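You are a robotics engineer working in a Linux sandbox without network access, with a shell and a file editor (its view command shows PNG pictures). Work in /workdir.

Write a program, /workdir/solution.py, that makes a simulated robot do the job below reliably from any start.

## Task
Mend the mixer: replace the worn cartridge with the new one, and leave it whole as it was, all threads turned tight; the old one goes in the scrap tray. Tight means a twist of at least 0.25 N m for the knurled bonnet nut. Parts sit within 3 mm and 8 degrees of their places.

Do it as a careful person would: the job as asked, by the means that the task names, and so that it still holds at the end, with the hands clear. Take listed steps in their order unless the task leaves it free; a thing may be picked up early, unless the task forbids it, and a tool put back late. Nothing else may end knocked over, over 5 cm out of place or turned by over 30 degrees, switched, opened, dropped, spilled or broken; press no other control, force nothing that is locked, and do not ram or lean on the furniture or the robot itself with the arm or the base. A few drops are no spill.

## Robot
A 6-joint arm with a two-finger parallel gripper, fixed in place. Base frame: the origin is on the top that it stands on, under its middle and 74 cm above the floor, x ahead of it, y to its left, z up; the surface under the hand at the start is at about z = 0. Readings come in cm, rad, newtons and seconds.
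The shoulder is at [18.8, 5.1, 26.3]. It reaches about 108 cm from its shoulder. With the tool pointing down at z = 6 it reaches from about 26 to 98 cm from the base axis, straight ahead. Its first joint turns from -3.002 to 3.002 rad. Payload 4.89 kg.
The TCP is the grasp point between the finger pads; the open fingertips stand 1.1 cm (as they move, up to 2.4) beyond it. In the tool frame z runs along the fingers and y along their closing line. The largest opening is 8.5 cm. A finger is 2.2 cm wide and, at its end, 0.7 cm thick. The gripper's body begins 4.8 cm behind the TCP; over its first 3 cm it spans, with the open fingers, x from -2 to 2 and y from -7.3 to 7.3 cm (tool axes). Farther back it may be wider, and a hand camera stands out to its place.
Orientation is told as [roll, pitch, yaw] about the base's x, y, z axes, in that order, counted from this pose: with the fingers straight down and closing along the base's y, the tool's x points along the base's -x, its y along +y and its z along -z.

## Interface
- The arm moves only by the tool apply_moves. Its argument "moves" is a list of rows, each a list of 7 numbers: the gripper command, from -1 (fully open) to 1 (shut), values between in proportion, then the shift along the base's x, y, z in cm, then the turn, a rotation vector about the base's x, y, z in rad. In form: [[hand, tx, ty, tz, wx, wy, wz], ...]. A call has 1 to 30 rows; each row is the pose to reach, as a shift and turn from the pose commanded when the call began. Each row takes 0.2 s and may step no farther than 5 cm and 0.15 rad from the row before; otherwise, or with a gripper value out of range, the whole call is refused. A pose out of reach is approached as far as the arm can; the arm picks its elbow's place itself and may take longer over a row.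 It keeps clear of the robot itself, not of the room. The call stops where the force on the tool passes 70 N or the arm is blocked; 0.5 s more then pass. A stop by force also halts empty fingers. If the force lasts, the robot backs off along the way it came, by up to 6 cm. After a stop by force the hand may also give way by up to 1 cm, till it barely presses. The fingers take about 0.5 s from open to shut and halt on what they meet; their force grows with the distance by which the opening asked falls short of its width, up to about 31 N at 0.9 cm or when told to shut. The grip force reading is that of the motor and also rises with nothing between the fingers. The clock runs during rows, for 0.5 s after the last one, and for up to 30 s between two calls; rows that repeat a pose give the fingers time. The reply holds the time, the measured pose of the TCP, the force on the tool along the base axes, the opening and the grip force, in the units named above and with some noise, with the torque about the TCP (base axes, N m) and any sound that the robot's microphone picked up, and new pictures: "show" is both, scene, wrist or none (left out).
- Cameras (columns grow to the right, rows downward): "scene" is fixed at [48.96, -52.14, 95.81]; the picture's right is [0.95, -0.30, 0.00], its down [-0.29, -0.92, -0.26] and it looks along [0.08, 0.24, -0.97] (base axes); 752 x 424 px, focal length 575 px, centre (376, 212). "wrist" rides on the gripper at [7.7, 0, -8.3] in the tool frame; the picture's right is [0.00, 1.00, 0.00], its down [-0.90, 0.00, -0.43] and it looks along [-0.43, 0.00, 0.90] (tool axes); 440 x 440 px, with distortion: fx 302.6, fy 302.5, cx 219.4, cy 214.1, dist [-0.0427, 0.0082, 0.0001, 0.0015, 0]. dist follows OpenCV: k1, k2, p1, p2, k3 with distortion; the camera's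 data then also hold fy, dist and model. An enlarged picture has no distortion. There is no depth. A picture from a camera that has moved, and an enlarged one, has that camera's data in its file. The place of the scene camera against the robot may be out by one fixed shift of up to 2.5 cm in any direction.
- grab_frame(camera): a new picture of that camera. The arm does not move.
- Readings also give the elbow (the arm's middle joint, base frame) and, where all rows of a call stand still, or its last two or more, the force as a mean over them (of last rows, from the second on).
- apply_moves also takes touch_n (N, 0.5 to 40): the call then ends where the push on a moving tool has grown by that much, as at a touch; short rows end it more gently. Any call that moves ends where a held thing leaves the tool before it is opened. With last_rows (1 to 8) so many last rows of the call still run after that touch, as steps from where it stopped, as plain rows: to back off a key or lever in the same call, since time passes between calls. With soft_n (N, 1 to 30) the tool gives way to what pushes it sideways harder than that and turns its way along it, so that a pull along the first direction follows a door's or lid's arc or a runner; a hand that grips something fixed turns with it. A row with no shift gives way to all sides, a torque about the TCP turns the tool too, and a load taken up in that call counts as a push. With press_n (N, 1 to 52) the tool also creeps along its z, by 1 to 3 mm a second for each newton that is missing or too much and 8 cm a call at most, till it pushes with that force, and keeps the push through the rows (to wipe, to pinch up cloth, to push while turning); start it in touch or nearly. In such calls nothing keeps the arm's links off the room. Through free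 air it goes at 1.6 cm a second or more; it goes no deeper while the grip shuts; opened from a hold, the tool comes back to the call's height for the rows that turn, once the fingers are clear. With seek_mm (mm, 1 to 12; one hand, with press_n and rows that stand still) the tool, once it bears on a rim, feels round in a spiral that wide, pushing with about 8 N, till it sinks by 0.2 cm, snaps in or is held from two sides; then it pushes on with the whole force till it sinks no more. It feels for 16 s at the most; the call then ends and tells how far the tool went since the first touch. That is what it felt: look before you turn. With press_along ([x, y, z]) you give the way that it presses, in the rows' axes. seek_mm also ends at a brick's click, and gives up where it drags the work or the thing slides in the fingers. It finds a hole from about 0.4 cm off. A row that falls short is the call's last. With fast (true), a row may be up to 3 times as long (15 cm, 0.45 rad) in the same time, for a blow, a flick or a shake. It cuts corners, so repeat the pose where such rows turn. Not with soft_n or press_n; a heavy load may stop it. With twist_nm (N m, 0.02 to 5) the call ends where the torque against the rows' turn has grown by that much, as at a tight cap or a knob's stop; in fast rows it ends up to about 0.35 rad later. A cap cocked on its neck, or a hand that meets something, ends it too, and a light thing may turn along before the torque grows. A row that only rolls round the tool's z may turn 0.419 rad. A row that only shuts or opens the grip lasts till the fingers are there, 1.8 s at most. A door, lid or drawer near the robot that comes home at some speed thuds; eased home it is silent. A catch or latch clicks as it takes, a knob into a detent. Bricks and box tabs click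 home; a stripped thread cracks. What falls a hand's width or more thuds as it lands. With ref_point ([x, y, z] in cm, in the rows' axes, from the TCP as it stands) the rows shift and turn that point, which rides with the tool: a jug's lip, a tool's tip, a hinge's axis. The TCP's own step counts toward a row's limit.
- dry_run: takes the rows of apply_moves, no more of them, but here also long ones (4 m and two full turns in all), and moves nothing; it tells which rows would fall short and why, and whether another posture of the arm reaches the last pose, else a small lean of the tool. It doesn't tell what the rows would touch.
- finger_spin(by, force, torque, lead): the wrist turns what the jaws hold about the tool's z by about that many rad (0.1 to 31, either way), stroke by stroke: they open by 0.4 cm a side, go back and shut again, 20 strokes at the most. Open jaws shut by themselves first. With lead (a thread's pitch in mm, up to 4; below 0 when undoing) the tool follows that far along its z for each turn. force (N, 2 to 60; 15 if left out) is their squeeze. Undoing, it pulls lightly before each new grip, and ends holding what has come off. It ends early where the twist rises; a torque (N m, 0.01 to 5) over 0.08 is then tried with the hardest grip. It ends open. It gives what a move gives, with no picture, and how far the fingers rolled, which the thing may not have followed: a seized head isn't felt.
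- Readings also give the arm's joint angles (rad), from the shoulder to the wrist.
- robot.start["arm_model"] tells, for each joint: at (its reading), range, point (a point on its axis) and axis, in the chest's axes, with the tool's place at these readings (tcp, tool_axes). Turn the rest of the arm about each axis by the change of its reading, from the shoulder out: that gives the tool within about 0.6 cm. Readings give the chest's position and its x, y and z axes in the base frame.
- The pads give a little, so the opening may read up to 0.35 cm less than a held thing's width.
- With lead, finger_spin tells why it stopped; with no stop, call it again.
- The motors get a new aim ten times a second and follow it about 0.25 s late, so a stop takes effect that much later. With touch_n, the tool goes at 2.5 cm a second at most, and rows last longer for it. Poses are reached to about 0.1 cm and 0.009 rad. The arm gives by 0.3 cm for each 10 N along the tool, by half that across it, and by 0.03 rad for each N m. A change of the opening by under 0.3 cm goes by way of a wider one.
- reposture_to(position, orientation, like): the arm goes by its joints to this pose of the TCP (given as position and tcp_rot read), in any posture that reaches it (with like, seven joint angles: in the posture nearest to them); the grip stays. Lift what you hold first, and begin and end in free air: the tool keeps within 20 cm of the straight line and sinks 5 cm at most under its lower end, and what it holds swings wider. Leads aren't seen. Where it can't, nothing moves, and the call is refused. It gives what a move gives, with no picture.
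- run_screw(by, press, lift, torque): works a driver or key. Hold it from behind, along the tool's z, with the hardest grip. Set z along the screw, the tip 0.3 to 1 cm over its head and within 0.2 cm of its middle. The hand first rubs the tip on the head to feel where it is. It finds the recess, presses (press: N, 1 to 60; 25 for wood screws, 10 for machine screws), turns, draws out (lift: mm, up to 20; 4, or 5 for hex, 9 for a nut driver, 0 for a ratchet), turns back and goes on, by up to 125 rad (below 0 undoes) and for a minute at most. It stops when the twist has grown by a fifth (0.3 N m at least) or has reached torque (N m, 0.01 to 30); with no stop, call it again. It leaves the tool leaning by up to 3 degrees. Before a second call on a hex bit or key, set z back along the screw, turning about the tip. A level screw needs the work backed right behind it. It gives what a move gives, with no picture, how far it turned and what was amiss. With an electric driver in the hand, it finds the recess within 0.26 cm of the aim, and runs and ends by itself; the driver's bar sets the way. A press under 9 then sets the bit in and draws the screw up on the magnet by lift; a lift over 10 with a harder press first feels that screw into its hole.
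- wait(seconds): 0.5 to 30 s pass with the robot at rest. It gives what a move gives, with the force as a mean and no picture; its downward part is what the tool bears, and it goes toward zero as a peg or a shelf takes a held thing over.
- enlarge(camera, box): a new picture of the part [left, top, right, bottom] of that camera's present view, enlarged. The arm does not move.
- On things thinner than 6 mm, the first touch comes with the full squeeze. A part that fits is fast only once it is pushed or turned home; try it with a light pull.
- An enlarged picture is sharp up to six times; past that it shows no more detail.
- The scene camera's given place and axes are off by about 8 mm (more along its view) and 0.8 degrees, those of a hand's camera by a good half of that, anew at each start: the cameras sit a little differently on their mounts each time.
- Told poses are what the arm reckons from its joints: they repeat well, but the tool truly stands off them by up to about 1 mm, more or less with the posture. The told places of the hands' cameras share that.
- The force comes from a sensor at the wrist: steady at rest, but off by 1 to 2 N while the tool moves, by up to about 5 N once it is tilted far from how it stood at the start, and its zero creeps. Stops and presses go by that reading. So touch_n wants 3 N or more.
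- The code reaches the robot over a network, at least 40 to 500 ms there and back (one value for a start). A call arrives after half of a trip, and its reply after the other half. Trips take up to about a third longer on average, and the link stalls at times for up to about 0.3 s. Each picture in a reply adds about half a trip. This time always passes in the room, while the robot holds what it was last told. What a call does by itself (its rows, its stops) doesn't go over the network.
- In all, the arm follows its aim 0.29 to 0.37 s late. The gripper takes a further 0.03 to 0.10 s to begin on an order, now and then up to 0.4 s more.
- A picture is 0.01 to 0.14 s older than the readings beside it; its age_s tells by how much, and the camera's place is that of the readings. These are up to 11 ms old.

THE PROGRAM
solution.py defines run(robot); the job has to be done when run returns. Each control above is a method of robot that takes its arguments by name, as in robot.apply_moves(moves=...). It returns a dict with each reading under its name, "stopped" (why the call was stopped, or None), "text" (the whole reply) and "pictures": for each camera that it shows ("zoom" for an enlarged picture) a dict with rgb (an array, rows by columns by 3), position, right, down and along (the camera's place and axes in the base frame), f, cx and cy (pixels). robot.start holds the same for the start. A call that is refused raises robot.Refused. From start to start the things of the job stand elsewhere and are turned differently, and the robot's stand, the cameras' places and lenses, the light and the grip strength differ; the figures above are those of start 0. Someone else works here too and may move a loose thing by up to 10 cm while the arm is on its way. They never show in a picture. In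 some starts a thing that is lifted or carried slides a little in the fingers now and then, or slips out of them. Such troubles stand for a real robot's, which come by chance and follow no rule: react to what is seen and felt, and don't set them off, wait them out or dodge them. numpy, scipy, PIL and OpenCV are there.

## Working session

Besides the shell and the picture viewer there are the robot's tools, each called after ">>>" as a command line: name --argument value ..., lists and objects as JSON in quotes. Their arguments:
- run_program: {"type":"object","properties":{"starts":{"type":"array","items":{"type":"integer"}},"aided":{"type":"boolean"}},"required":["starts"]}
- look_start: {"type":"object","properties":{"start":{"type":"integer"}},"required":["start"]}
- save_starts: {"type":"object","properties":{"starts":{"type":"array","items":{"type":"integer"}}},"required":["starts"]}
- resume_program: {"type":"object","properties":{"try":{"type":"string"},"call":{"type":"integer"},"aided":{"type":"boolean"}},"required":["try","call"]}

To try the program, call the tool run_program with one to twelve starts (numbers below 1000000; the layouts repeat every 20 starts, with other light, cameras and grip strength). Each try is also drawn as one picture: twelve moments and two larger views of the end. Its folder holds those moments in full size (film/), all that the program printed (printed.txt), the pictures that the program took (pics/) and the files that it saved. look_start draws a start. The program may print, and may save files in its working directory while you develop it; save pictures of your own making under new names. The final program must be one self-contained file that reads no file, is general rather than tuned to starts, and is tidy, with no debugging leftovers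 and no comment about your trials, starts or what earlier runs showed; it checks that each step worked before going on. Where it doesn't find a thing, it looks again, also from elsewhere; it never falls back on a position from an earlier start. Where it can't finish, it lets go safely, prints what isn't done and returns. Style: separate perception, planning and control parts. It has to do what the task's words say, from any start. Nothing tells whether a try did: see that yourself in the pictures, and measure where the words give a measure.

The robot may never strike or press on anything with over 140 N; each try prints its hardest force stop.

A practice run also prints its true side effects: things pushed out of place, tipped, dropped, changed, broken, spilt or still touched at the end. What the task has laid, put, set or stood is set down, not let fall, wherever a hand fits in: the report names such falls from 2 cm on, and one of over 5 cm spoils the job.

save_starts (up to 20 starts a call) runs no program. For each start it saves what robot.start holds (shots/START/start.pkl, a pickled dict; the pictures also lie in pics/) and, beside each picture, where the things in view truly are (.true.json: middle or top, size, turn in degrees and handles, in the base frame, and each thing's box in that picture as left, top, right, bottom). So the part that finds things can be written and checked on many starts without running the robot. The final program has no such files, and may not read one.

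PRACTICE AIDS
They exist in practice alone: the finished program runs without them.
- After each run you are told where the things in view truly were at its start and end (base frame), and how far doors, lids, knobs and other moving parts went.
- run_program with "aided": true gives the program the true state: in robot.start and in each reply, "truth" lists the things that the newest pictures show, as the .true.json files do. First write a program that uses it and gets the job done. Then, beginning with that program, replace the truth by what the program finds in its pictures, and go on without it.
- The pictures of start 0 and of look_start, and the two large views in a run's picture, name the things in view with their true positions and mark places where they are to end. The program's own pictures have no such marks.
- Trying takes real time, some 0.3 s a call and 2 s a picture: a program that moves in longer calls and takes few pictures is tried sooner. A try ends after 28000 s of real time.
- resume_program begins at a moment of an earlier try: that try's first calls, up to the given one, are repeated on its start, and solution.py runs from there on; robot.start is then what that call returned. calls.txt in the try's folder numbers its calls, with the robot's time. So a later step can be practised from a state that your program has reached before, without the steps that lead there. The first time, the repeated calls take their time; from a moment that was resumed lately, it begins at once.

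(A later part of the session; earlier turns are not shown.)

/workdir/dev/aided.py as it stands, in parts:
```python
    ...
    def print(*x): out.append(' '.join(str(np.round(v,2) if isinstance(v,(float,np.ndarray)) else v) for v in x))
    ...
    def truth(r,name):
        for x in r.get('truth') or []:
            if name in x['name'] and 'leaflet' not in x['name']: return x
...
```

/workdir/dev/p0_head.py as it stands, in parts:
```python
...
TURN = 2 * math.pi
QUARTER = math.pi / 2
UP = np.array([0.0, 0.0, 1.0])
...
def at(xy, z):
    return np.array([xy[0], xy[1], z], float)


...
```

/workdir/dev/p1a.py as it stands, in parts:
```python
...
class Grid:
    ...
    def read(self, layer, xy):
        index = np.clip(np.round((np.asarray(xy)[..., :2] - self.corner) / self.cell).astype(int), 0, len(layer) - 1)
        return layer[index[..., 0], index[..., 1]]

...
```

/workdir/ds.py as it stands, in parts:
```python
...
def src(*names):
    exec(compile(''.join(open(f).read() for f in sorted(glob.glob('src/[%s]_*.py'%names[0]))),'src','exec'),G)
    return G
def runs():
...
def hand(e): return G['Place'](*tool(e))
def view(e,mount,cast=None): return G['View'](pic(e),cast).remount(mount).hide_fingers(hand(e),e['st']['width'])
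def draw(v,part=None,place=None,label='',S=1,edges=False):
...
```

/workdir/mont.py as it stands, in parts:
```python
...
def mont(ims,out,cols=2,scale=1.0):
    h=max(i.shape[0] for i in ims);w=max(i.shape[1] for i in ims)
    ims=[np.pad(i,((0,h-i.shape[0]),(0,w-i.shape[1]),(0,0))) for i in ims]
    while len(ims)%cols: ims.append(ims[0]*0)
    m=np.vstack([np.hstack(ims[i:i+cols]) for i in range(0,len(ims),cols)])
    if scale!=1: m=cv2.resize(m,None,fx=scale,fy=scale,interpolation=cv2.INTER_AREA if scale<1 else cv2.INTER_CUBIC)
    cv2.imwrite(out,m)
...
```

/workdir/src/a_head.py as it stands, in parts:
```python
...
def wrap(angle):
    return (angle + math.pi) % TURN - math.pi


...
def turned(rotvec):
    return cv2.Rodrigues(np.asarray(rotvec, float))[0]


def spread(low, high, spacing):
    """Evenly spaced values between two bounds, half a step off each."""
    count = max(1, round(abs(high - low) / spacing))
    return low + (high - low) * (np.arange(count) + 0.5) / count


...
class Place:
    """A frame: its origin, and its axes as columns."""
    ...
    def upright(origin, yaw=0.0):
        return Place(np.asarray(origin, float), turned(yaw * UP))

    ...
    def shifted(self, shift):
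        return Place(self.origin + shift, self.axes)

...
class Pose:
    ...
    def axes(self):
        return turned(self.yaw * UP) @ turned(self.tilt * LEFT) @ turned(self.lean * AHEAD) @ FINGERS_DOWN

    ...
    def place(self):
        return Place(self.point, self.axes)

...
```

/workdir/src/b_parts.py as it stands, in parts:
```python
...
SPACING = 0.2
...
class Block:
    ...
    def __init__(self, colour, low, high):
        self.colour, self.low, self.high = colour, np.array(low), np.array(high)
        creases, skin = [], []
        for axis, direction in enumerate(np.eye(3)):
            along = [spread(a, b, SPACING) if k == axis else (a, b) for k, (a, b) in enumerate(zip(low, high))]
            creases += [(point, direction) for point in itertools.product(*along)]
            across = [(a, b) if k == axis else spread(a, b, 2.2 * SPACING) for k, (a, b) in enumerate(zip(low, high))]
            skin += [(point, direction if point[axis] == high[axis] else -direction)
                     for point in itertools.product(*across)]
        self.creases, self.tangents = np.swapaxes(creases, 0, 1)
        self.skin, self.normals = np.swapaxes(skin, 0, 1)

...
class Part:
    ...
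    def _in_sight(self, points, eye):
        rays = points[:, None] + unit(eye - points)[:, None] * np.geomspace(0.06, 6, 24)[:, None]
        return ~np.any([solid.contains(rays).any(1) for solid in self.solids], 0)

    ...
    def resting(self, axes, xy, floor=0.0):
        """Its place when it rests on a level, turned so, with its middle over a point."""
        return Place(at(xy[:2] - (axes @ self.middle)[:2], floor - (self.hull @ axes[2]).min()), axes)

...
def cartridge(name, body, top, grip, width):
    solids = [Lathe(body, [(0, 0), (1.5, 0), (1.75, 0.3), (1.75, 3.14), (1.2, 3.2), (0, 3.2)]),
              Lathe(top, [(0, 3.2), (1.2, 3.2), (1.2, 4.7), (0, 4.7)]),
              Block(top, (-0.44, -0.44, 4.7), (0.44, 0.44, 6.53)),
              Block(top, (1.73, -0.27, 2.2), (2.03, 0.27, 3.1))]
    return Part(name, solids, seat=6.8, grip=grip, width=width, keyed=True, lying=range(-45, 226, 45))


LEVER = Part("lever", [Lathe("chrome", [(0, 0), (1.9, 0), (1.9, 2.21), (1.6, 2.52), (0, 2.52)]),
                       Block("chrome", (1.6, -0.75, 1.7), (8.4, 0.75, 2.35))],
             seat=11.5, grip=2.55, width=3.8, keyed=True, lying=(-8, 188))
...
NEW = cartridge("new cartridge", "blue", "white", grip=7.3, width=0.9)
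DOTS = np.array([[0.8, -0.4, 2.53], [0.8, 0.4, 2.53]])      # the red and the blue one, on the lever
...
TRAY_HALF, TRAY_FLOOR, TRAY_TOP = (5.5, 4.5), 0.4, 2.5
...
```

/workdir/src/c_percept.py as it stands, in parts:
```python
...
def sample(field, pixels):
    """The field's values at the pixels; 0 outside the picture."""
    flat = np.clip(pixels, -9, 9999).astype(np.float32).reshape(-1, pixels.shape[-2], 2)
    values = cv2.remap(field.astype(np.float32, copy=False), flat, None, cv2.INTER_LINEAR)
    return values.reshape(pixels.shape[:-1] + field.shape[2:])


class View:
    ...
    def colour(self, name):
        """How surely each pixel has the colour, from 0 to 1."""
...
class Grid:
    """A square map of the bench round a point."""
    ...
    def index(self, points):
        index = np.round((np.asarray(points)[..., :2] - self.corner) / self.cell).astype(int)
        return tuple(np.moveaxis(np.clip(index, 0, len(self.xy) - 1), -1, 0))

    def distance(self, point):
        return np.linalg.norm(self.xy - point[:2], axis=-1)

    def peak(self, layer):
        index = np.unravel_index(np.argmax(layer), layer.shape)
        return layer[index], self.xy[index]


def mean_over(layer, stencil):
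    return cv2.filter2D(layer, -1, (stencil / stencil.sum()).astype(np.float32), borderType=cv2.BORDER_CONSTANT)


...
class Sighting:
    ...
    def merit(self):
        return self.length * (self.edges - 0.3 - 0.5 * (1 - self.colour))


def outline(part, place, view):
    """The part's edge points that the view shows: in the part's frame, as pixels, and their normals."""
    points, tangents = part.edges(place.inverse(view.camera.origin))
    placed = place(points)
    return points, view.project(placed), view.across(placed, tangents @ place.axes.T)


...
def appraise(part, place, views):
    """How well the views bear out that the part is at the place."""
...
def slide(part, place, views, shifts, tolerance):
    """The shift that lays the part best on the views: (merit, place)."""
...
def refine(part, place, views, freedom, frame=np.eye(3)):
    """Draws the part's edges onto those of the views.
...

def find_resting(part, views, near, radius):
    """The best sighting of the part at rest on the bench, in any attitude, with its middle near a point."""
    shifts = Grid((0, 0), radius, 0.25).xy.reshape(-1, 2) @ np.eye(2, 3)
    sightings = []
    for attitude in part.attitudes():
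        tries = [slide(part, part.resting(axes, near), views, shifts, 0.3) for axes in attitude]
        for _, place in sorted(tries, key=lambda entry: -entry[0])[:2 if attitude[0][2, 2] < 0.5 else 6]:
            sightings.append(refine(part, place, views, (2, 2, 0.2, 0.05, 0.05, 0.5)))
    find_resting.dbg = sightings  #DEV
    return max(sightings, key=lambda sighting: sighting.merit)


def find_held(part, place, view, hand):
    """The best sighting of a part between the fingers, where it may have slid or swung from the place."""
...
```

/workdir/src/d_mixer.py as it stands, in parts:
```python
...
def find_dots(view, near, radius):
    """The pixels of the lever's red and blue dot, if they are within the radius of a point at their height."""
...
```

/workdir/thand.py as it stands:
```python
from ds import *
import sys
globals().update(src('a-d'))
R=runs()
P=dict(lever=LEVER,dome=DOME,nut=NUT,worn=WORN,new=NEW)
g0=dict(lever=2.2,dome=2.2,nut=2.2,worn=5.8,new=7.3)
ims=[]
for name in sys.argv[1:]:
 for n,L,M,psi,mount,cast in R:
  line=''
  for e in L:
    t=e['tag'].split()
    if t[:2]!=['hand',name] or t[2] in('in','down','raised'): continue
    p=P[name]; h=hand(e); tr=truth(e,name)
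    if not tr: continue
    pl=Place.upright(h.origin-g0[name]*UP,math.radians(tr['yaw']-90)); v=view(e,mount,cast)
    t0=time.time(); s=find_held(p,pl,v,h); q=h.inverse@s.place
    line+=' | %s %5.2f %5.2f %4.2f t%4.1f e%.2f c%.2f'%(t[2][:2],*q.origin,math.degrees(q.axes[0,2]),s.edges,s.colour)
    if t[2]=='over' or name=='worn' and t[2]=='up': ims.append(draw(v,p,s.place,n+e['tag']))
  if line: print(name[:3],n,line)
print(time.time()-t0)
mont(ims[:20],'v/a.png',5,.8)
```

View /workdir/v/a.png

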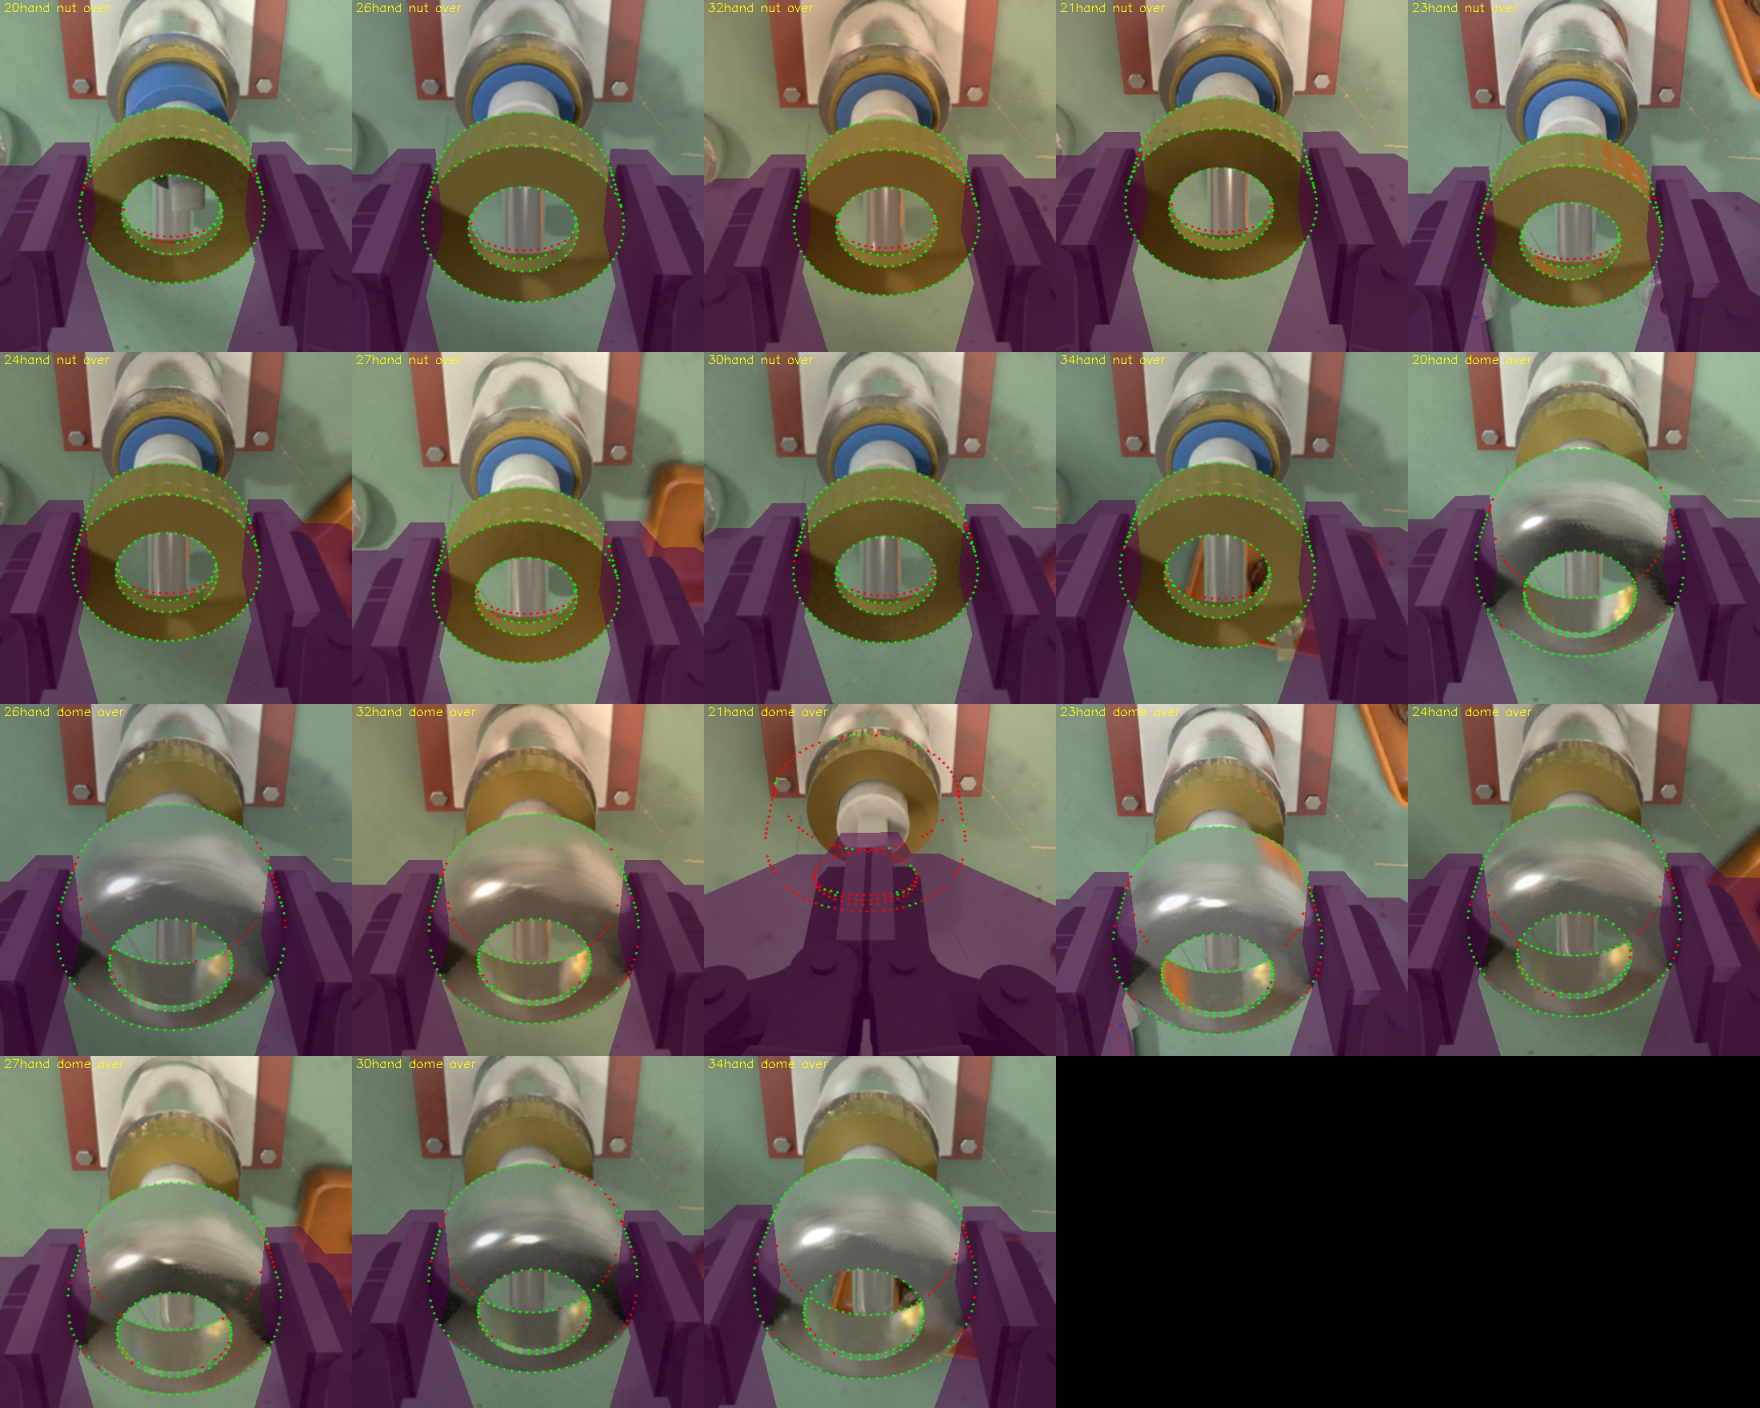

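```bash
cd /workdir && sed -i 's/np.geomspace(0.06, 6, 24)/np.arange(0.06, 5, 0.15)/' src/b_parts.py && python - <<'E'
s=open('/workdir/thand.py').read()
s=s.replace("    if t[2]=='over' or","    if t[2]=='grip': line+=' dM %.2f %.2f %.2f'%tuple(h.axes.T@(s.place.origin-at(M,p.seat)))\n    if p.keyed: line+=' y%4.1f'%math.degrees(wrap(s.place.yaw-pl.yaw))\n    if t[2]=='over' or")
open('/workdir/thand.py','w').write(s)
E
python thand.py new lever worn
```

```text
new 20  | pi -0.04  0.06 7.31 t 1.8 e0.89 c0.90 y-0.1 | ov -0.07  0.02 7.34 t 2.0 e0.84 c0.90 y-0.0
new 26  | pi -0.05  0.06 7.34 t 0.3 e0.94 c0.98 y-0.2 | ov -0.05 -0.01 7.22 t 0.9 e0.90 c0.94 y-0.4
new 32  | pi  0.02 -0.03 7.32 t-0.0 e0.92 c0.98 y 0.2 | ov  0.02 -0.05 7.36 t-0.0 e0.87 c0.88 y 0.5
new 21  | pi  0.06 -0.02 7.28 t-0.6 e0.93 c0.97 y-0.1 | ov  0.07  0.01 7.46 t 2.1 e0.90 c0.81 y-0.2
new 23  | pi  0.02  0.05 7.27 t 1.5 e0.93 c0.98 y 0.0 | ov  0.06  0.04 7.35 t 1.8 e0.86 c0.99 y-0.0
new 24  | pi  0.04 -0.01 7.34 t 0.3 e0.92 c0.96 y-0.2 | ov -0.02 -0.03 7.36 t 0.5 e0.92 c0.96 y-0.4
new 27  | pi  0.07  0.01 7.34 t 0.0 e0.90 c0.96 y 0.1 | ov -0.09 -0.01 7.35 t 1.2 e0.80 c0.97 y-0.1
new 30  | pi  0.11  0.02 7.26 t-0.5 e0.92 c0.95 y 0.1 | ov  0.05 -0.00 7.32 t-0.1 e0.75 c0.91 y-0.0
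new 34  | pi  0.01 -0.03 7.29 t 1.2 e0.94 c0.95 y-0.0 | ov  0.15 -0.04 7.35 t 0.5 e0.68 c0.96 y 0.0
new 38  | pi  0.11  0.00 7.16 t-0.1 e0.88 c1.00 y 0.1
lev 20  | gr  0.02  0.01 2.18 t 0.1 e0.95 c0.95 dM -0.09 -0.05 0.05 y-1.3 | up -0.01  0.02 2.19 t-0.0 e0.90 c0.97 y-1.3 | pi -0.01  0.03 2.32 t 0.1 e0.86 c0.96 y 0.0
lev 26  | gr -0.08  0.03 2.12 t 0.0 e0.92 c0.94 dM -0.04 0.00 0.02 y-0.5 | up -0.10  0.03 2.12 t 0.1 e0.88 c0.94 y-0.5 | pi -0.00  0.02 2.35 t 0.5 e0.94 c0.96 y-0.1 | ov -0.05  0.06 2.35 t 0.6 e0.86 c0.96 y-1.4
lev 32  | gr -0.06 -0.02 2.10 t 0.1 e0.83 c0.95 dM -0.02 -0.02 -0.01 y 0.0 | up -0.07 -0.04 2.09 t 0.0 e0.85 c0.95 y-0.1 | pi -0.06 -0.06 2.28 t 0.6 e0.83 c0.96 y 1.5 | ov -0.10 -0.05 2.32 t 0.9 e0.87 c0.96 y 1.2
lev 21  | gr -0.04 -0.03 2.16 t 0.3 e0.84 c0.95 dM -0.04 -0.02 0.02 y 1.6 | up -0.05 -0.01 2.15 t 0.3 e0.98 c0.96 y-1.2 | pi -0.07 -0.00 2.30 t 0.2 e0.88 c0.94 y 0.0 | ov -0.12  0.02 2.33 t 0.6 e0.91 c0.95 y-1.2
lev 22  | gr -0.07  0.01 2.15 t 0.2 e0.86 c0.95 dM -0.07 0.00 0.04 y 1.2 | up -0.09  0.02 2.18 t 0.2 e0.89 c0.96 y 1.2
lev 23  | gr -0.03 -0.00 2.19 t 0.1 e0.89 c0.95 dM -0.04 -0.02 0.02 y-0.1 | up -0.04  0.01 2.19 t 0.3 e0.86 c0.95 y-0.1 | pi -0.06  0.01 2.38 t 0.0 e0.87 c0.96 y-0.3 | ov -0.13  0.03 2.40 t 0.5 e0.94 c0.96 y-1.0
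lev 24  | gr  0.01  0.00 2.16 t 0.4 e0.90 c0.95 dM -0.01 0.02 0.01 y-0.3 | up -0.01  0.02 2.13 t 0.4 e0.87 c0.95 y-0.4 | pi -0.01  0.02 2.26 t 0.2 e0.87 c0.97 y 0.2 | ov -0.11  0.04 2.32 t 0.6 e0.88 c0.96 y-1.2
lev 25  | gr -0.03 -0.06 2.17 t 0.2 e0.83 c0.95 dM -0.02 -0.04 0.06 y 1.4 | up -0.05 -0.04 2.13 t 0.2 e0.82 c0.96 y 1.1
lev 27  | gr -0.00  0.03 2.10 t 0.1 e0.88 c0.95 dM -0.01 -0.01 0.02 y-0.2 | up -0.01 -0.03 2.11 t 0.3 e0.87 c0.96 y-0.1 | pi  0.12 -0.02 2.23 t-0.1 e0.84 c0.95 y-0.1 | ov  0.03  0.00 2.31 t 0.5 e0.81 c0.96 y-0.3
lev 28  | gr  0.00  0.05 2.17 t 0.2 e0.91 c0.95 dM -0.06 -0.01 0.06 y-1.7 | up -0.02  0.06 2.17 t 0.2 e0.93 c0.96 y-1.7
lev 29  | gr -0.01 -0.01 2.21 t-0.1 e0.85 c0.95 dM -0.02 0.02 0.05 y 1.3 | up -0.03 -0.00 2.25 t 0.1 e0.92 c0.95 y 1.4
lev 30  | gr  0.00  0.01 2.12 t 0.5 e0.80 c0.95 dM -0.01 0.00 0.00 y 1.1 | up -0.00  0.00 2.11 t 0.3 e0.86 c0.96 y-1.6 | pi  0.12  0.00 2.23 t-0.2 e0.80 c0.95 y-0.0 | ov  0.05 -0.01 2.27 t 0.5 e0.81 c0.96 y-1.3
lev 34  | gr -0.05 -0.03 2.16 t 0.3 e0.83 c0.94 dM -0.04 -0.03 0.05 y 0.1 | up -0.02 -0.04 2.22 t 0.3 e0.85 c0.94 y 0.0 | pi  0.05 -0.03 2.29 t-0.0 e0.88 c0.96 y-0.2
lev 37  | gr -0.07 -0.02 2.17 t 0.1 e0.88 c0.95 dM -0.04 -0.01 0.06 y-0.3 | up -0.09 -0.05 2.18 t 0.1 e0.85 c0.95 y 0.8
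lev 38  | gr -0.03 -0.02 2.12 t 0.1 e0.86 c0.95 dM -0.01 -0.02 0.02 y 1.2 | up -0.07  0.01 2.15 t 0.1 e0.91 c0.95 y 1.3
wor 20  | gr -0.00  0.00 5.79 t 1.2 e0.60 c0.89 dM -0.08 -0.07 -0.02 y 0.1 | up -0.03  0.03 5.79 t 0.8 e0.68 c0.97 y-0.0
wor 26  | gr  0.02  0.05 5.86 t-0.5 e0.63 c0.91 dM 0.08 -0.03 0.06 y 0.2 | up -0.02  0.06 5.85 t-0.2 e0.82 c0.98 y 0.1
wor 32  | gr  0.05 -0.03 5.88 t-0.4 e0.65 c0.93 dM 0.06 -0.04 0.07 y 0.0 | up  0.01 -0.02 5.85 t 0.1 e0.76 c0.98 y 0.0
wor 21  | gr  0.02  0.03 5.87 t-0.1 e0.67 c0.92 dM 0.03 0.03 0.06 y 0.1 | up -0.18  0.01 5.94 t 0.6 e0.74 c0.98 y 0.2
wor 23  | gr  0.08 -0.00 5.76 t-0.3 e0.67 c0.91 dM 0.09 0.01 0.04 y 0.2 | up -0.37  0.00 5.57 t24.3 e0.45 c0.80 y 0.3
wor 24  | gr  0.07  0.04 5.85 t-0.0 e0.70 c0.90 dM 0.07 0.05 0.06 y 0.1 | up  0.01  0.06 5.81 t 0.9 e0.78 c0.97 y 0.1
wor 27  | gr  0.10  0.02 5.83 t-0.2 e0.66 c0.91 dM 0.10 0.04 0.02 y 0.1 | up -0.05 -0.05 5.77 t 0.8 e0.68 c1.00 y-0.1
wor 30  | gr  0.09  0.04 5.88 t-0.2 e0.65 c0.94 dM 0.07 0.06 -0.02 y-0.1 | up -0.01 -0.01 5.81 t 1.1 e0.63 c0.98 y 0.0
wor 34  | gr  0.01 -0.02 5.93 t-0.8 e0.67 c0.89 dM 0.03 -0.02 0.12 y 0.1 | up -0.02 -0.01 5.97 t-0.6 e0.80 c0.95 y 0.1
wor 38  | gr  0.12 -0.04 5.83 t-0.3 e0.62 c0.93 dM 0.05 -0.06 0.05 y 0.1 | up  0.12 -0.00 5.84 t-0.5 e0.69 c0.98 y-0.1
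0.5354573726654053
```

```bash
cd /workdir && cat > trest.py <<'E'
from ds import *
import sys
globals().update(src('a-d'))
R=runs()
P=dict(lever=LEVER,dome=DOME,nut=NUT,worn=WORN,new=NEW)
for name in sys.argv[1:]:
 for n,L,M,psi,mount,cast in R:
    es=[e for e in L if e['tag'] in('near '+name,'near2 '+name)]
    if not es: continue
    p=P[name]; tr=truth(es[0],name); c=np.array(tr['centre']); t0=time.time()
    s=find_resting(p,[view(e,mount,cast) for e in es],c+[1.3,-1.1,0],2.5)
    other=max([x for x in find_resting.dbg if x.place.slant>.5 or p.keyed and abs(wrap(x.place.yaw-s.place.yaw))>.3],key=lambda x:x.merit)
    print(name,n,(s.place(p.middle)-c).round(2),'yaw %.1f sl %.1f'%(math.degrees(wrap(s.place.yaw-math.radians(tr['yaw']-90)))*p.keyed,math.degrees(s.place.slant)),'e%.2f c%.2f m%.1f'%(s.edges,s.colour,s.merit),'| other sl%.0f e%.2f c%.2f m%.1f'%(math.degrees(other.place.slant),other.edges,other.colour,other.merit),'%.1fs'%(time.time()-t0))
E
python trest.py nut dome new lever
```

```text
nut 20 [ 0.15  0.05 -0.03] yaw 0.0 sl 0.2 e0.96 c0.96 m23.4 | other sl180 e0.28 c0.87 m-4.9 0.5s
nut 26 [ 0.03 -0.05 -0.03] yaw 0.0 sl 0.3 e0.96 c0.98 m23.3 | other sl180 e0.28 c0.89 m-4.0 0.5s
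nut 32 [-0.04 -0.01 -0.02] yaw 0.0 sl 0.4 e0.95 c0.97 m23.1 | other sl180 e0.30 c0.89 m-2.8 0.5s
nut 21 [-0.01 -0.05 -0.02] yaw 0.0 sl 0.3 e0.94 c0.96 m22.4 | other sl180 e0.45 c0.89 m5.3 0.5s
nut 23 [ 0.03 -0.06 -0.04] yaw 0.0 sl 0.1 e0.97 c0.98 m24.1 | other sl180 e0.49 c0.91 m8.0 0.5s
nut 24 [-0.07 -0.03 -0.02] yaw 0.0 sl 0.1 e0.98 c0.96 m24.2 | other sl180 e0.36 c0.86 m-0.8 0.5s
nut 27 [-0.05 -0.03 -0.02] yaw 0.0 sl 0.3 e0.96 c0.97 m23.1 | other sl180 e0.31 c0.88 m-3.1 0.5s
nut 30 [-0.07  0.03 -0.01] yaw 0.0 sl 0.3 e0.96 c0.96 m23.0 | other sl180 e0.47 c0.89 m6.4 0.4s
nut 34 [-0.01  0.08 -0.04] yaw 0.0 sl 0.1 e0.96 c0.96 m23.2 | other sl180 e0.32 c0.89 m-2.0 0.5s
dome 20 [0.16 0.08 0.07] yaw 0.0 sl 0.7 e0.82 c1.00 m18.6 | other sl90 e0.28 c0.53 m-9.1 0.6s
dome 26 [ 0.08 -0.05  0.09] yaw 0.0 sl 0.6 e0.87 c1.00 m20.0 | other sl90 e0.26 c0.56 m-9.1 0.5s
dome 32 [-0.03 -0.    0.07] yaw 0.0 sl 0.4 e0.78 c0.94 m15.7 | other sl89 e0.32 c0.59 m-6.4 0.5s
dome 21 [ 0.06 -0.05  0.09] yaw 0.0 sl 0.9 e0.88 c0.94 m19.3 | other sl91 e0.32 c0.47 m-8.5 0.5s
dome 23 [0.09 0.   0.09] yaw 0.0 sl 0.8 e0.85 c1.00 m18.9 | other sl89 e0.30 c0.58 m-7.6 0.6s
dome 24 [ 0.   -0.02  0.11] yaw 0.0 sl 0.6 e0.83 c1.00 m18.6 | other sl90 e0.38 c0.52 m-5.4 0.6s
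dome 27 [-0.    0.07  0.06] yaw 0.0 sl 0.8 e0.77 c1.00 m16.4 | other sl90 e0.25 c0.54 m-9.9 0.6s
dome 30 [-0.04  0.05  0.06] yaw 0.0 sl 0.9 e0.72 c1.00 m14.7 | other sl90 e0.26 c0.55 m-9.5 0.6s
dome 34 [-0.02  0.06  0.05] yaw 0.0 sl 1.0 e0.77 c1.00 m16.6 | other sl90 e0.29 c0.59 m-7.5 0.6s
new 20 [ 0.11  0.05 -0.14] yaw 0.7 sl 0.2 e0.95 c0.84 m57.7 | other sl0 e0.90 c0.87 m53.9 13.3s
new 26 [-0.01 -0.07 -0.11] yaw -0.5 sl 0.1 e0.97 c0.98 m65.3 | other sl0 e0.92 c0.93 m58.3 13.6s
new 32 [ 0.02 -0.02 -0.1 ] yaw 0.6 sl 0.2 e0.90 c0.97 m58.2 | other sl0 e0.86 c0.93 m51.0 13.5s
new 21 [-0.   -0.04 -0.12] yaw 0.1 sl 0.1 e0.93 c0.93 m59.9 | other sl0 e0.87 c0.92 m53.2 12.8s
new 23 [ 0.01 -0.06 -0.12] yaw -0.5 sl 0.1 e0.95 c0.87 m57.2 | other sl0 e0.89 c0.83 m50.0 13.3s
new 24 [-0.02 -0.05 -0.1 ] yaw -0.5 sl 0.1 e0.96 c0.96 m63.0 | other sl0 e0.90 c0.95 m57.4 13.3s
new 27 [ 0.27  0.08 -0.15] yaw 177.7 sl 0.0 e0.91 c0.88 m54.8 | other sl0 e0.90 c0.90 m53.8 13.7s
new 30 [ 0.04 -0.19 -0.17] yaw 93.7 sl 0.1 e0.86 c0.89 m49.0 | other sl0 e0.87 c0.87 m48.5 14.9s
new 34 [-0.06  0.1  -0.13] yaw 0.4 sl 0.1 e0.91 c0.94 m57.0 | other sl0 e0.86 c0.93 m52.2 14.1s
new 38 [ 0.04 -0.   -0.12] yaw -0.1 sl 0.1 e0.93 c0.94 m59.4 | other sl0 e0.89 c0.88 m53.3 14.8s
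lever 20 [ 0.12  0.01 -0.06] yaw 0.5 sl 0.3 e0.87 c0.94 m23.1 | other sl180 e0.55 c0.87 m7.1 3.4s
lever 26 [-0.09 -0.01 -0.05] yaw -1.7 sl 0.2 e0.84 c0.94 m21.6 | other sl180 e0.47 c0.88 m3.9 3.4s
lever 32 [-0.04 -0.07 -0.04] yaw -1.6 sl 0.3 e0.84 c0.94 m21.0 | other sl0 e0.71 c0.73 m11.8 3.3s
lever 21 [ 0.01 -0.04 -0.05] yaw 0.8 sl 0.4 e0.94 c0.95 m26.8 | other sl179 e0.78 c0.93 m17.9 3.0s
lever 23 [ 0.09 -0.12 -0.06] yaw 1.6 sl 0.3 e0.93 c0.94 m23.9 | other sl179 e0.83 c0.92 m17.6 3.5s
lever 24 [ 0.04 -0.03 -0.05] yaw 1.3 sl 0.3 e0.87 c0.94 m23.1 | other sl0 e0.66 c0.69 m8.8 3.1s
lever 27 [-0.16  0.01 -0.04] yaw -2.1 sl 0.3 e0.88 c0.93 m22.2 | other sl179 e0.77 c0.93 m15.3 3.5s
lever 30 [-0.19  0.02 -0.05] yaw -1.8 sl 0.4 e0.80 c0.94 m20.0 | other sl179 e0.81 c0.94 m16.4 3.0s
lever 34 [-0.14  0.07 -0.05] yaw -1.5 sl 0.3 e0.90 c0.94 m26.1 | other sl180 e0.77 c0.93 m14.6 3.1s
```

```bash
cd /workdir && cat > t.py <<'E'
from ds import *
globals().update(src('a-d'))
R=runs(); ims=[]
for n,L,M,psi,mount,cast in R:
  if n not in('21','23','34'): continue
  for e in L:
    if e['tag'].startswith('hand new') or n=='23' and e['tag'].startswith('hand worn'):
        name=e['tag'].split()[1]; p=NEW if name=='new' else WORN
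        h=hand(e); tr=truth(e,name); pl=Place.upright(h.origin-p.grip*UP,math.radians(tr['yaw']-90)); v=view(e,mount,cast)
        s=find_held(p,pl,v,h); print(n,e['tag'],h.origin,tr['centre'],tr['foot_top_z'],tr['tilt'],s.place.origin.round(2),e['st']['width'],e['st']['time'])
        ims.append(draw(v,p,s.place,n+e['tag']))
mont(ims,'v/a.png',5,.85)
E
python t.py
```

```text
21 hand new picked [ 22.9  -72.23   7.22] [23.0, -72.1, 3.3] [0.0, 6.5] 1 [ 2.289e+01 -7.219e+01 -6.000e-02] 0.93 216.7
21 hand new raised [ 22.9  -72.15  18.97] [23.0, -72.0, 15.0] [11.7, 18.2] 1 [ 22.85 -72.16  11.64] 0.93 218.4
21 hand new over [ 26.79 -51.03  18.17] [26.7, -51.2, 13.7] [10.4, 17.0] 0 [ 26.76 -51.09  10.71] 0.87 226.7
21 hand new in [ 26.86 -50.93  14.52] [26.7, -51.1, 10.1] [6.8, 13.4] 1 [ 27.46 -50.09   7.42] 0.93 287.6
23 hand worn grip [ 26.85 -36.04  12.52] [26.8, -36.1, 10.1] [6.8, 13.3] 0 [ 26.88 -35.98   6.76] 2.39 184.6
23 hand worn up [ 26.84 -36.03  18.01] [26.7, -36.1, 13.0] [9.8, 16.3] 0 [ 26.62 -36.34  12.44] 0.92 188.2
23 hand worn down [ 38.42 -39.39   9.12] [37.7, -39.6, 3.9] [0.2, 7.6] 12 [ 38.16 -39.65   2.47] 0.92 191.9
23 hand new picked [ 10.09 -31.17   7.29] [10.1, -31.2, 3.3] [0.0, 6.5] 1 [ 1.014e+01 -3.120e+01  2.000e-02] 0.88 221.9
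23 hand new raised [ 10.12 -31.1   18.94] [10.1, -31.1, 14.9] [11.7, 18.2] 1 [ 10.19 -31.08  11.61] 0.88 223.8
23 hand new over [ 26.81 -36.04  18.18] [26.8, -36.0, 13.9] [10.7, 17.2] 1 [ 26.87 -35.99  10.83] 0.88 230.1
23 hand new in [ 26.76 -36.1   14.31] [26.7, -36.1, 10.1] [6.8, 13.3] 0 [ 25.68 -37.65   6.06] 0.88 259.1
34 hand new picked [ 63.98 -31.42   7.3 ] [64.1, -31.5, 3.3] [0.0, 6.5] 0 [ 6.397e+01 -3.144e+01  1.000e-02] 0.88 219.9
34 hand new raised [ 63.95 -31.36  19.03] [64.0, -31.5, 15.0] [11.7, 18.2] 0 [ 63.98 -31.41  11.69] 0.88 221.8
34 hand new over [ 48.03 -31.15  18.23] [48.0, -31.3, 13.7] [10.4, 17.0] 0 [ 47.96 -31.01  10.88] 0.88 227.9
34 hand new in [ 47.94 -31.23  14.56] [48.0, -31.4, 10.1] [6.8, 13.4] 1 [ 48.13 -32.39   7.39] 0.88 278.0
```

View /workdir/v/a.png

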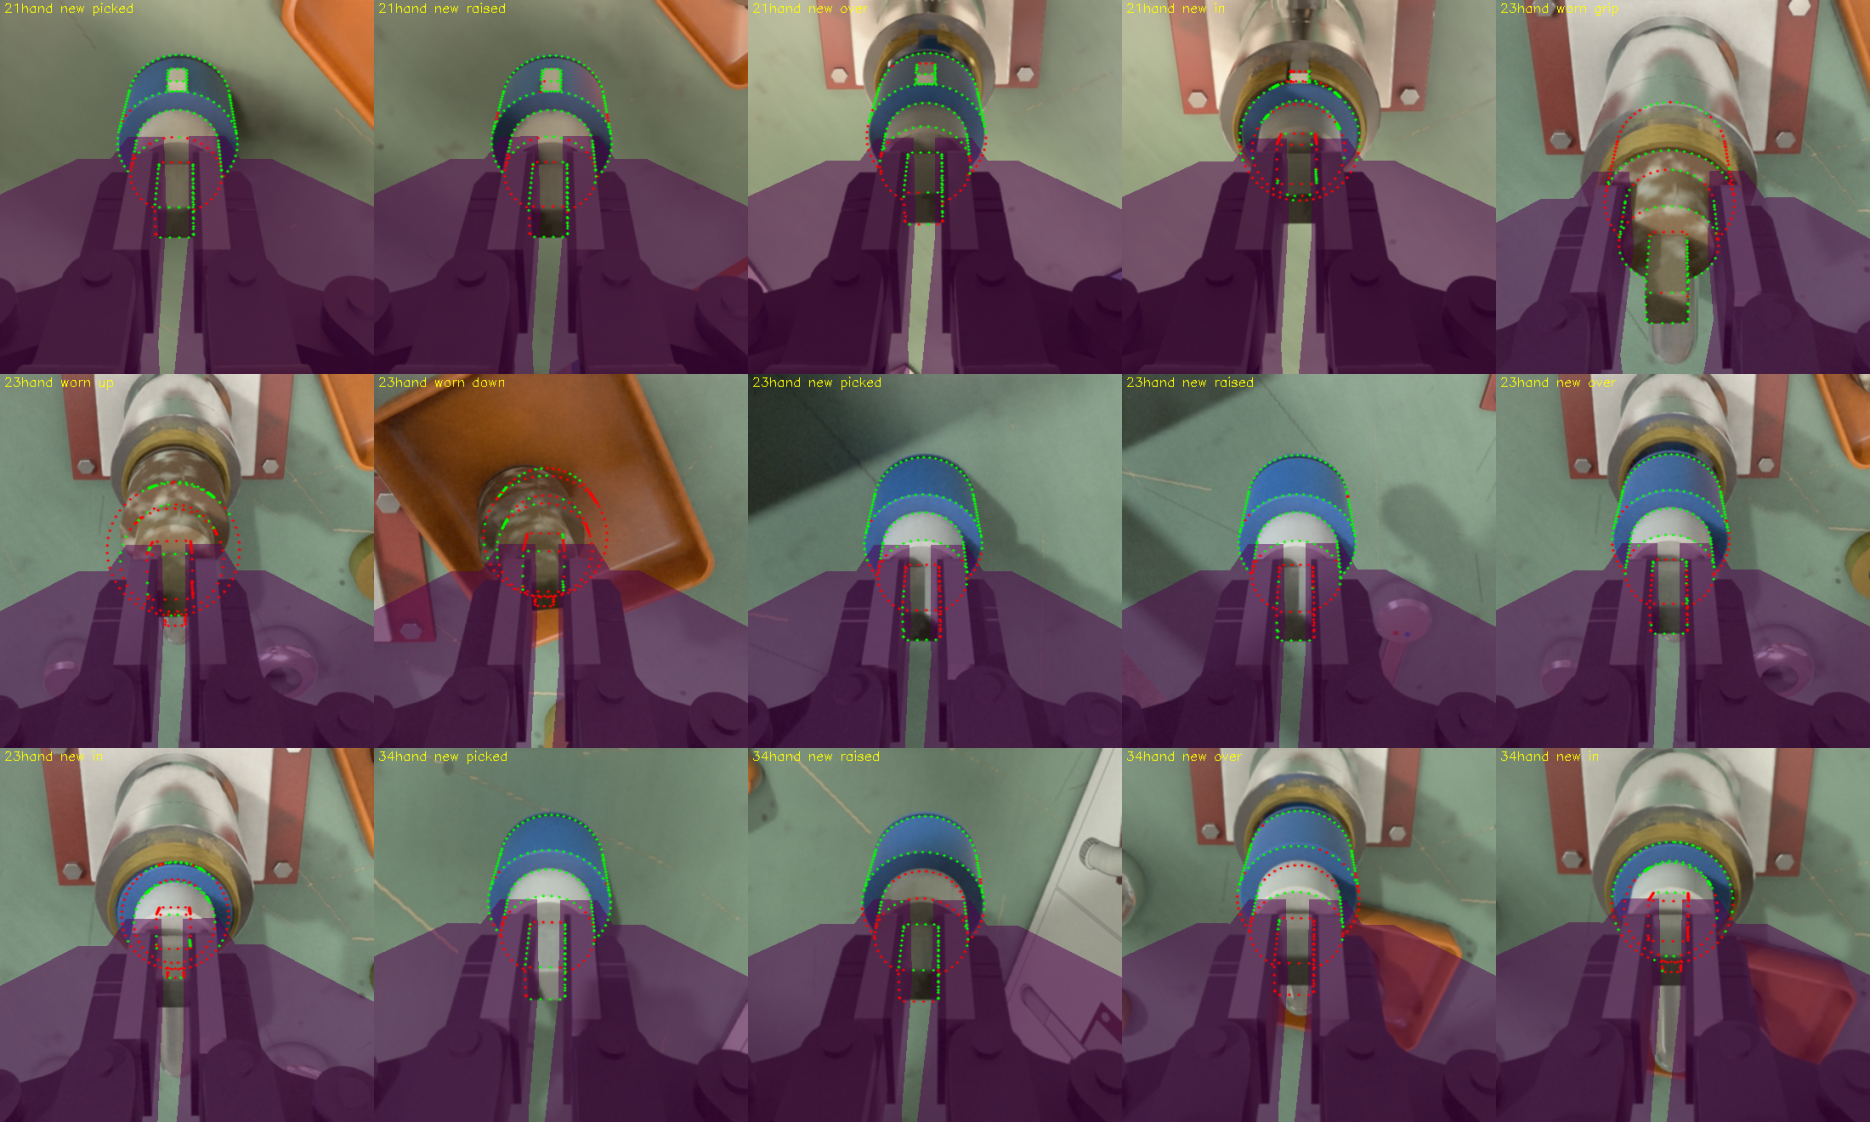

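```bash
cd /workdir && python - <<'E'
p='src/c_percept.py'; s=open(p).read()
a=s.index('def find_resting')
s=s[:a]+'''def level_shifts(radius, step):
    return Grid((0, 0), radius, step).xy.reshape(-1, 2) @ np.eye(2, 3)


def best_fit(part, places, views, shifts, tolerance, freedom, frame=np.eye(3)):
    """Slides the part over the views from each of the places, and refines the likeliest."""
    tries = sorted((slide(part, place, views, shifts, tolerance) for place in places), key=lambda entry: -entry[0])
    return max(refine(part, place, views, freedom, frame) for _, place in tries[:3])


def spin_cartridge(part, place, views, freedom):
    """Turns a cartridge about its own axis till its stem and its lug lie on those in the views."""
    def spun(start, angle):
        return start.swung(angle * start.axes[:, 2], start.origin)

    square = max(appraise(part, spun(place, angle), views) for angle in spread(0, TURN, 0.12)).place
    spin_cartridge.dbg = [refine(part, spun(square, k * QUARTER), views, freedom) for k in range(4)]  #DEV
    return max(refine(part, spun(square, k * QUARTER), views, freedom) for k in range(4))


def find_resting(part, views, near, radius):
    """The best sighting of the part at rest on the bench, in any attitude, with its middle near a point."""
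    freedom = (2, 2, 0.2, 0.05, 0.05, 0.5)
    attitudes = part.attitudes()
    if part is LEVER:
        dotted = all(find_dots(view, at(near, DOTS[0, 2]), radius + 3) is not None for view in views)
        attitudes = attitudes[:1] if dotted else attitudes
    found = [best_fit(part, [part.resting(axes, near) for axes in attitude], views, level_shifts(radius, 0.25),
                      0.3, freedom) for attitude in attitudes]
    find_resting.dbg = found  #DEV
    return spin_cartridge(part, max(found).place, views, freedom) if part is NEW else max(found)


def find_on_mixer(part, views, mixer):
    """The best sighting of the part standing on the mixer's axis, at its seat or above it."""
    places = [mixer.shifted(z * UP) for z in part.seat + np.arange(-0.3, 4.6, 0.1)]
    return best_fit(part, places, views, level_shifts(0.1, 0.05), 0.1, (0.05, 0.05, 0.3, 0.02, 0.02, 0.1))


def find_held(part, place, view, hand):
    """The best sighting of a part between the fingers, where it may have slid down or swung from the place."""
    slid = [place.shifted(-drop * UP) for drop in np.arange(-0.3, part.height / 2, 0.15)]
    shifts = level_shifts(0.1, 0.05)
    straight = best_fit(part, slid, [view], shifts, 0.1, (0.01, 0.2, 0.5, 0.003, 0.003, 0.05), hand.axes)
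    swung = [start.swung(angle * hand.axes[:, 1], hand(1.5 * UP))
             for start in slid[::2] for angle in np.radians(np.arange(-24, 25, 6))]
    free = best_fit(part, [straight.place] + swung * int(straight.edges < 0.75), [view], level_shifts(0.4, 0.08),
                    0.12, (0.5, 0.3, 0.5, 0.01, 0.1, 0.05), hand.axes)
    return free if part is LEVER or free.edges > straight.edges + 0.1 else straight


def find_tray(views, grid):
    """The scrap tray, an orange oblong with no orange round it: its place, or None."""
    pixels = [grid.pixels(view, TRAY_TOP - 0.3) for view in views]
    seen = sum(sample(view.clear, where) for view, where in zip(views, pixels))
    orange = sum(sample(view.colour("orange"), where) for view, where in zip(views, pixels))
    evidence = ((2 * orange - seen) / np.maximum(seen, 1)).astype(np.float32)
    offsets = Grid((0, 0), 8, grid.cell).xy
    best, place = 0.2, None
    for yaw in spread(0, math.pi, 0.05):
        inside = (np.abs(offsets @ turned(yaw * UP)[:2, :2]) < TRAY_HALF).all(-1)
        score, middle = grid.peak(mean_over(evidence, inside))
        if score > best:
            best, place = score, Place.upright(at(middle, 0), yaw)
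    find_tray.dbg = best  #DEV
    return place


def likely_spots(part, views, earlier, grid, taken):
    """Points of the bench where the part may lie, the likeliest first.

    The new cartridge shows by its blue; any other part by what has changed since earlier views from the same poses.
    """
    evidence, seen = 0.0, 0.0
    for view, before in zip(views, earlier):
        now, then = grid.pixels(view, 1.8), grid.pixels(before, 1.8)
        shown = sample(view.clear, now) * sample(before.clear, then)
        if part is NEW:
            sign = sample(view.colour("blue"), now)
        else:
            change = cv2.blur(sample(view.log, now) - sample(before.log, then), (2, 2))
            change = np.ptp(change, axis=-1) + 0.3 * np.abs(change[..., 1])
            sign = np.clip(change / 0.1 - 0.7, 0, 1) * (1 - sample(view.colour("bench"), now))
        evidence, seen = evidence + sign * shown, seen + shown
    evidence = ndimage.gaussian_filter(evidence / np.maximum(seen, 1.5) * ~taken, 0.4 * part.radius / grid.cell)
    while evidence.max() > 0.06:
        likely_spots.dbg = evidence.max()  #DEV
        spot = grid.peak(evidence)[1]
        yield spot
        evidence[grid.distance(spot) < 5] = 0
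'''
s=s.replace('''        return self.length * (self.edges - 0.3 - 0.5 * (1 - self.colour))
''','''        return self.length * (self.edges - 0.3 - 0.5 * (1 - self.colour))

    @property
    def sure(self):
        return self.edges > 0.5 and self.colour > 0.5 and self.edges + 0.5 * self.colour > 0.95

    def __lt__(self, other):
        return self.merit < other.merit
''')
open(p,'w').write(s)
p='src/b_parts.py'; s=open(p).read()
s=s.replace("lying=range(-45, 226, 45)","lying=(-45,)")
s=s.replace("spread(a, b, 2.2 * SPACING) for","spread(a, b, min(0.5, (b - a) / 3)) for")
open(p,'w').write(s)
s=open('trest.py').read()
s=s.replace("other=max([x for x in find_resting.dbg if x.place.slant>.5 or p.keyed and abs(wrap(x.place.yaw-s.place.yaw))>.3],key=lambda x:x.merit)","other=sorted(spin_cartridge.dbg if p is NEW else find_resting.dbg+[s]*(p is LEVER))[-2]")
open('trest.py','w').write(s)
E
python trest.py new & python thand.py new worn > v/o.txt; wait; cat v/o.txt
```

```text
new 20 [ 0.11  0.05 -0.15] yaw 0.7 sl 0.2 e0.95 c0.80 m56.0 | other sl0 e0.90 c0.81 m51.0 2.6s
new 26 [-0.01 -0.07 -0.11] yaw -0.5 sl 0.1 e0.97 c0.99 m65.9 | other sl0 e0.89 c0.90 m54.1 2.4s
new 32 [ 0.02 -0.02 -0.11] yaw 0.6 sl 0.2 e0.90 c0.98 m58.2 | other sl0 e0.88 c0.87 m51.1 2.4s
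new 21 [-0.   -0.04 -0.13] yaw 0.1 sl 0.1 e0.93 c0.94 m60.2 | other sl0 e0.86 c0.84 m47.8 2.4s
new 23 [ 0.01 -0.06 -0.13] yaw -0.5 sl 0.1 e0.95 c0.86 m57.1 | other sl0 e0.89 c0.79 m47.7 2.4s
new 24 [-0.02 -0.05 -0.1 ] yaw -0.5 sl 0.1 e0.96 c0.97 m63.2 | other sl0 e0.90 c0.88 m53.6 2.4s
new 27 [-0.    0.01 -0.17] yaw -1.2 sl 0.0 e0.94 c0.87 m57.7 | other sl0 e0.90 c0.83 m50.6 2.4s
new 30 [-0.03  0.01 -0.18] yaw -0.1 sl 0.1 e0.93 c0.90 m55.9 | other sl0 e0.88 c0.78 m45.9 2.4s
new 34 [-0.06  0.1  -0.15] yaw 0.4 sl 0.2 e0.90 c0.95 m57.3 | other sl0 e0.86 c0.80 m45.2 2.4s
new 38 [ 0.04 -0.   -0.13] yaw -0.1 sl 0.1 e0.92 c0.95 m59.8 | other sl0 e0.86 c0.85 m48.2 2.3s
new 20  | pi -0.02  0.05 7.54 t 0.1 e0.90 c0.85 y 0.2 | ov  0.06  0.03 7.33 t 0.3 e0.87 c0.87 y 0.1
new 26  | pi  0.03  0.06 7.18 t 0.1 e0.92 c0.98 y-0.1 | ov -0.06 -0.01 7.35 t 0.1 e0.92 c0.95 y-0.5
new 32  | pi  0.01 -0.03 7.35 t-0.1 e0.91 c0.98 y 0.2 | ov -0.01 -0.05 7.34 t 0.5 e0.88 c0.90 y 0.5
new 21  | pi  0.14 -0.01 7.06 t-0.3 e0.90 c0.94 y-0.1 | ov  0.11  0.01 7.71 t 0.0 e0.95 c0.81 y-0.2
new 23  | pi  0.16  0.05 7.27 t-0.2 e0.95 c0.97 y-0.0 | ov  0.12  0.04 7.48 t 0.1 e0.89 c0.99 y-0.0
new 24  | pi  0.08 -0.00 7.28 t 0.2 e0.94 c0.95 y-0.2 | ov  0.04 -0.02 7.30 t 0.1 e0.94 c0.96 y-0.3
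new 27  | pi  0.02  0.01 7.45 t-0.1 e0.87 c0.92 y 0.1 | ov -0.02 -0.01 7.46 t 0.2 e0.79 c0.94 y 0.0
new 30  | pi  0.08  0.02 7.31 t-0.4 e0.92 c0.90 y 0.2 | ov  0.05 -0.01 7.33 t-0.0 e0.75 c0.87 y 0.0
new 34  | pi  0.12 -0.04 7.29 t-0.1 e0.96 c0.95 y 0.0 | ov  0.12 -0.05 7.79 t-0.0 e0.90 c0.98 y-0.0
new 38  | pi  0.12  0.00 7.14 t-0.1 e0.88 c0.99 y 0.1
wor 20  | gr  0.09  0.01 5.81 t 0.1 e0.65 c0.89 dM 0.01 -0.07 0.00 y 0.1 | up  0.09  0.03 5.83 t 0.1 e0.69 c0.97 y-0.0
wor 26  | gr  0.06  0.05 5.78 t-0.2 e0.66 c0.91 dM 0.11 -0.03 -0.02 y 0.2 | up  0.01  0.06 5.81 t-0.2 e0.81 c0.98 y 0.1
wor 32  | gr  0.05 -0.03 5.83 t-0.0 e0.64 c0.94 dM 0.07 -0.04 0.02 y 0.1 | up  0.06 -0.02 5.80 t 0.0 e0.76 c0.98 y 0.0
wor 21  | gr  0.03  0.03 5.85 t-0.0 e0.67 c0.93 dM 0.04 0.03 0.04 y 0.2 | up -0.11  0.00 5.89 t 0.0 e0.72 c0.98 y 0.2
wor 23  | gr  0.01 -0.00 5.84 t-0.1 e0.66 c0.93 dM 0.02 0.01 0.12 y 0.2 | up  0.09  0.00 8.16 t-0.1 e0.77 c0.98 y 0.0
wor 24  | gr  0.08  0.04 5.82 t 0.2 e0.69 c0.91 dM 0.08 0.06 0.03 y 0.1 | up  0.07  0.06 5.81 t 0.3 e0.79 c0.97 y 0.1
wor 27  | gr  0.09  0.02 5.81 t 0.1 e0.64 c0.92 dM 0.09 0.04 0.00 y 0.1 | up -0.11 -0.04 5.93 t 0.1 e0.65 c0.99 y-0.0
wor 30  | gr  0.08  0.04 5.92 t-0.4 e0.67 c0.95 dM 0.06 0.06 0.02 y-0.1 | up  0.09 -0.02 5.92 t-0.4 e0.67 c0.99 y-0.0
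wor 34  | gr  0.05 -0.02 5.79 t-0.0 e0.66 c0.90 dM 0.06 -0.01 -0.02 y 0.1 | up  0.05 -0.00 5.81 t 0.0 e0.80 c0.96 y 0.0
wor 38  | gr  0.12 -0.03 5.80 t-0.2 e0.62 c0.93 dM 0.05 -0.06 0.02 y 0.1 | up  0.11  0.00 5.81 t-0.1 e0.70 c0.98 y-0.0
0.714362621307373
```

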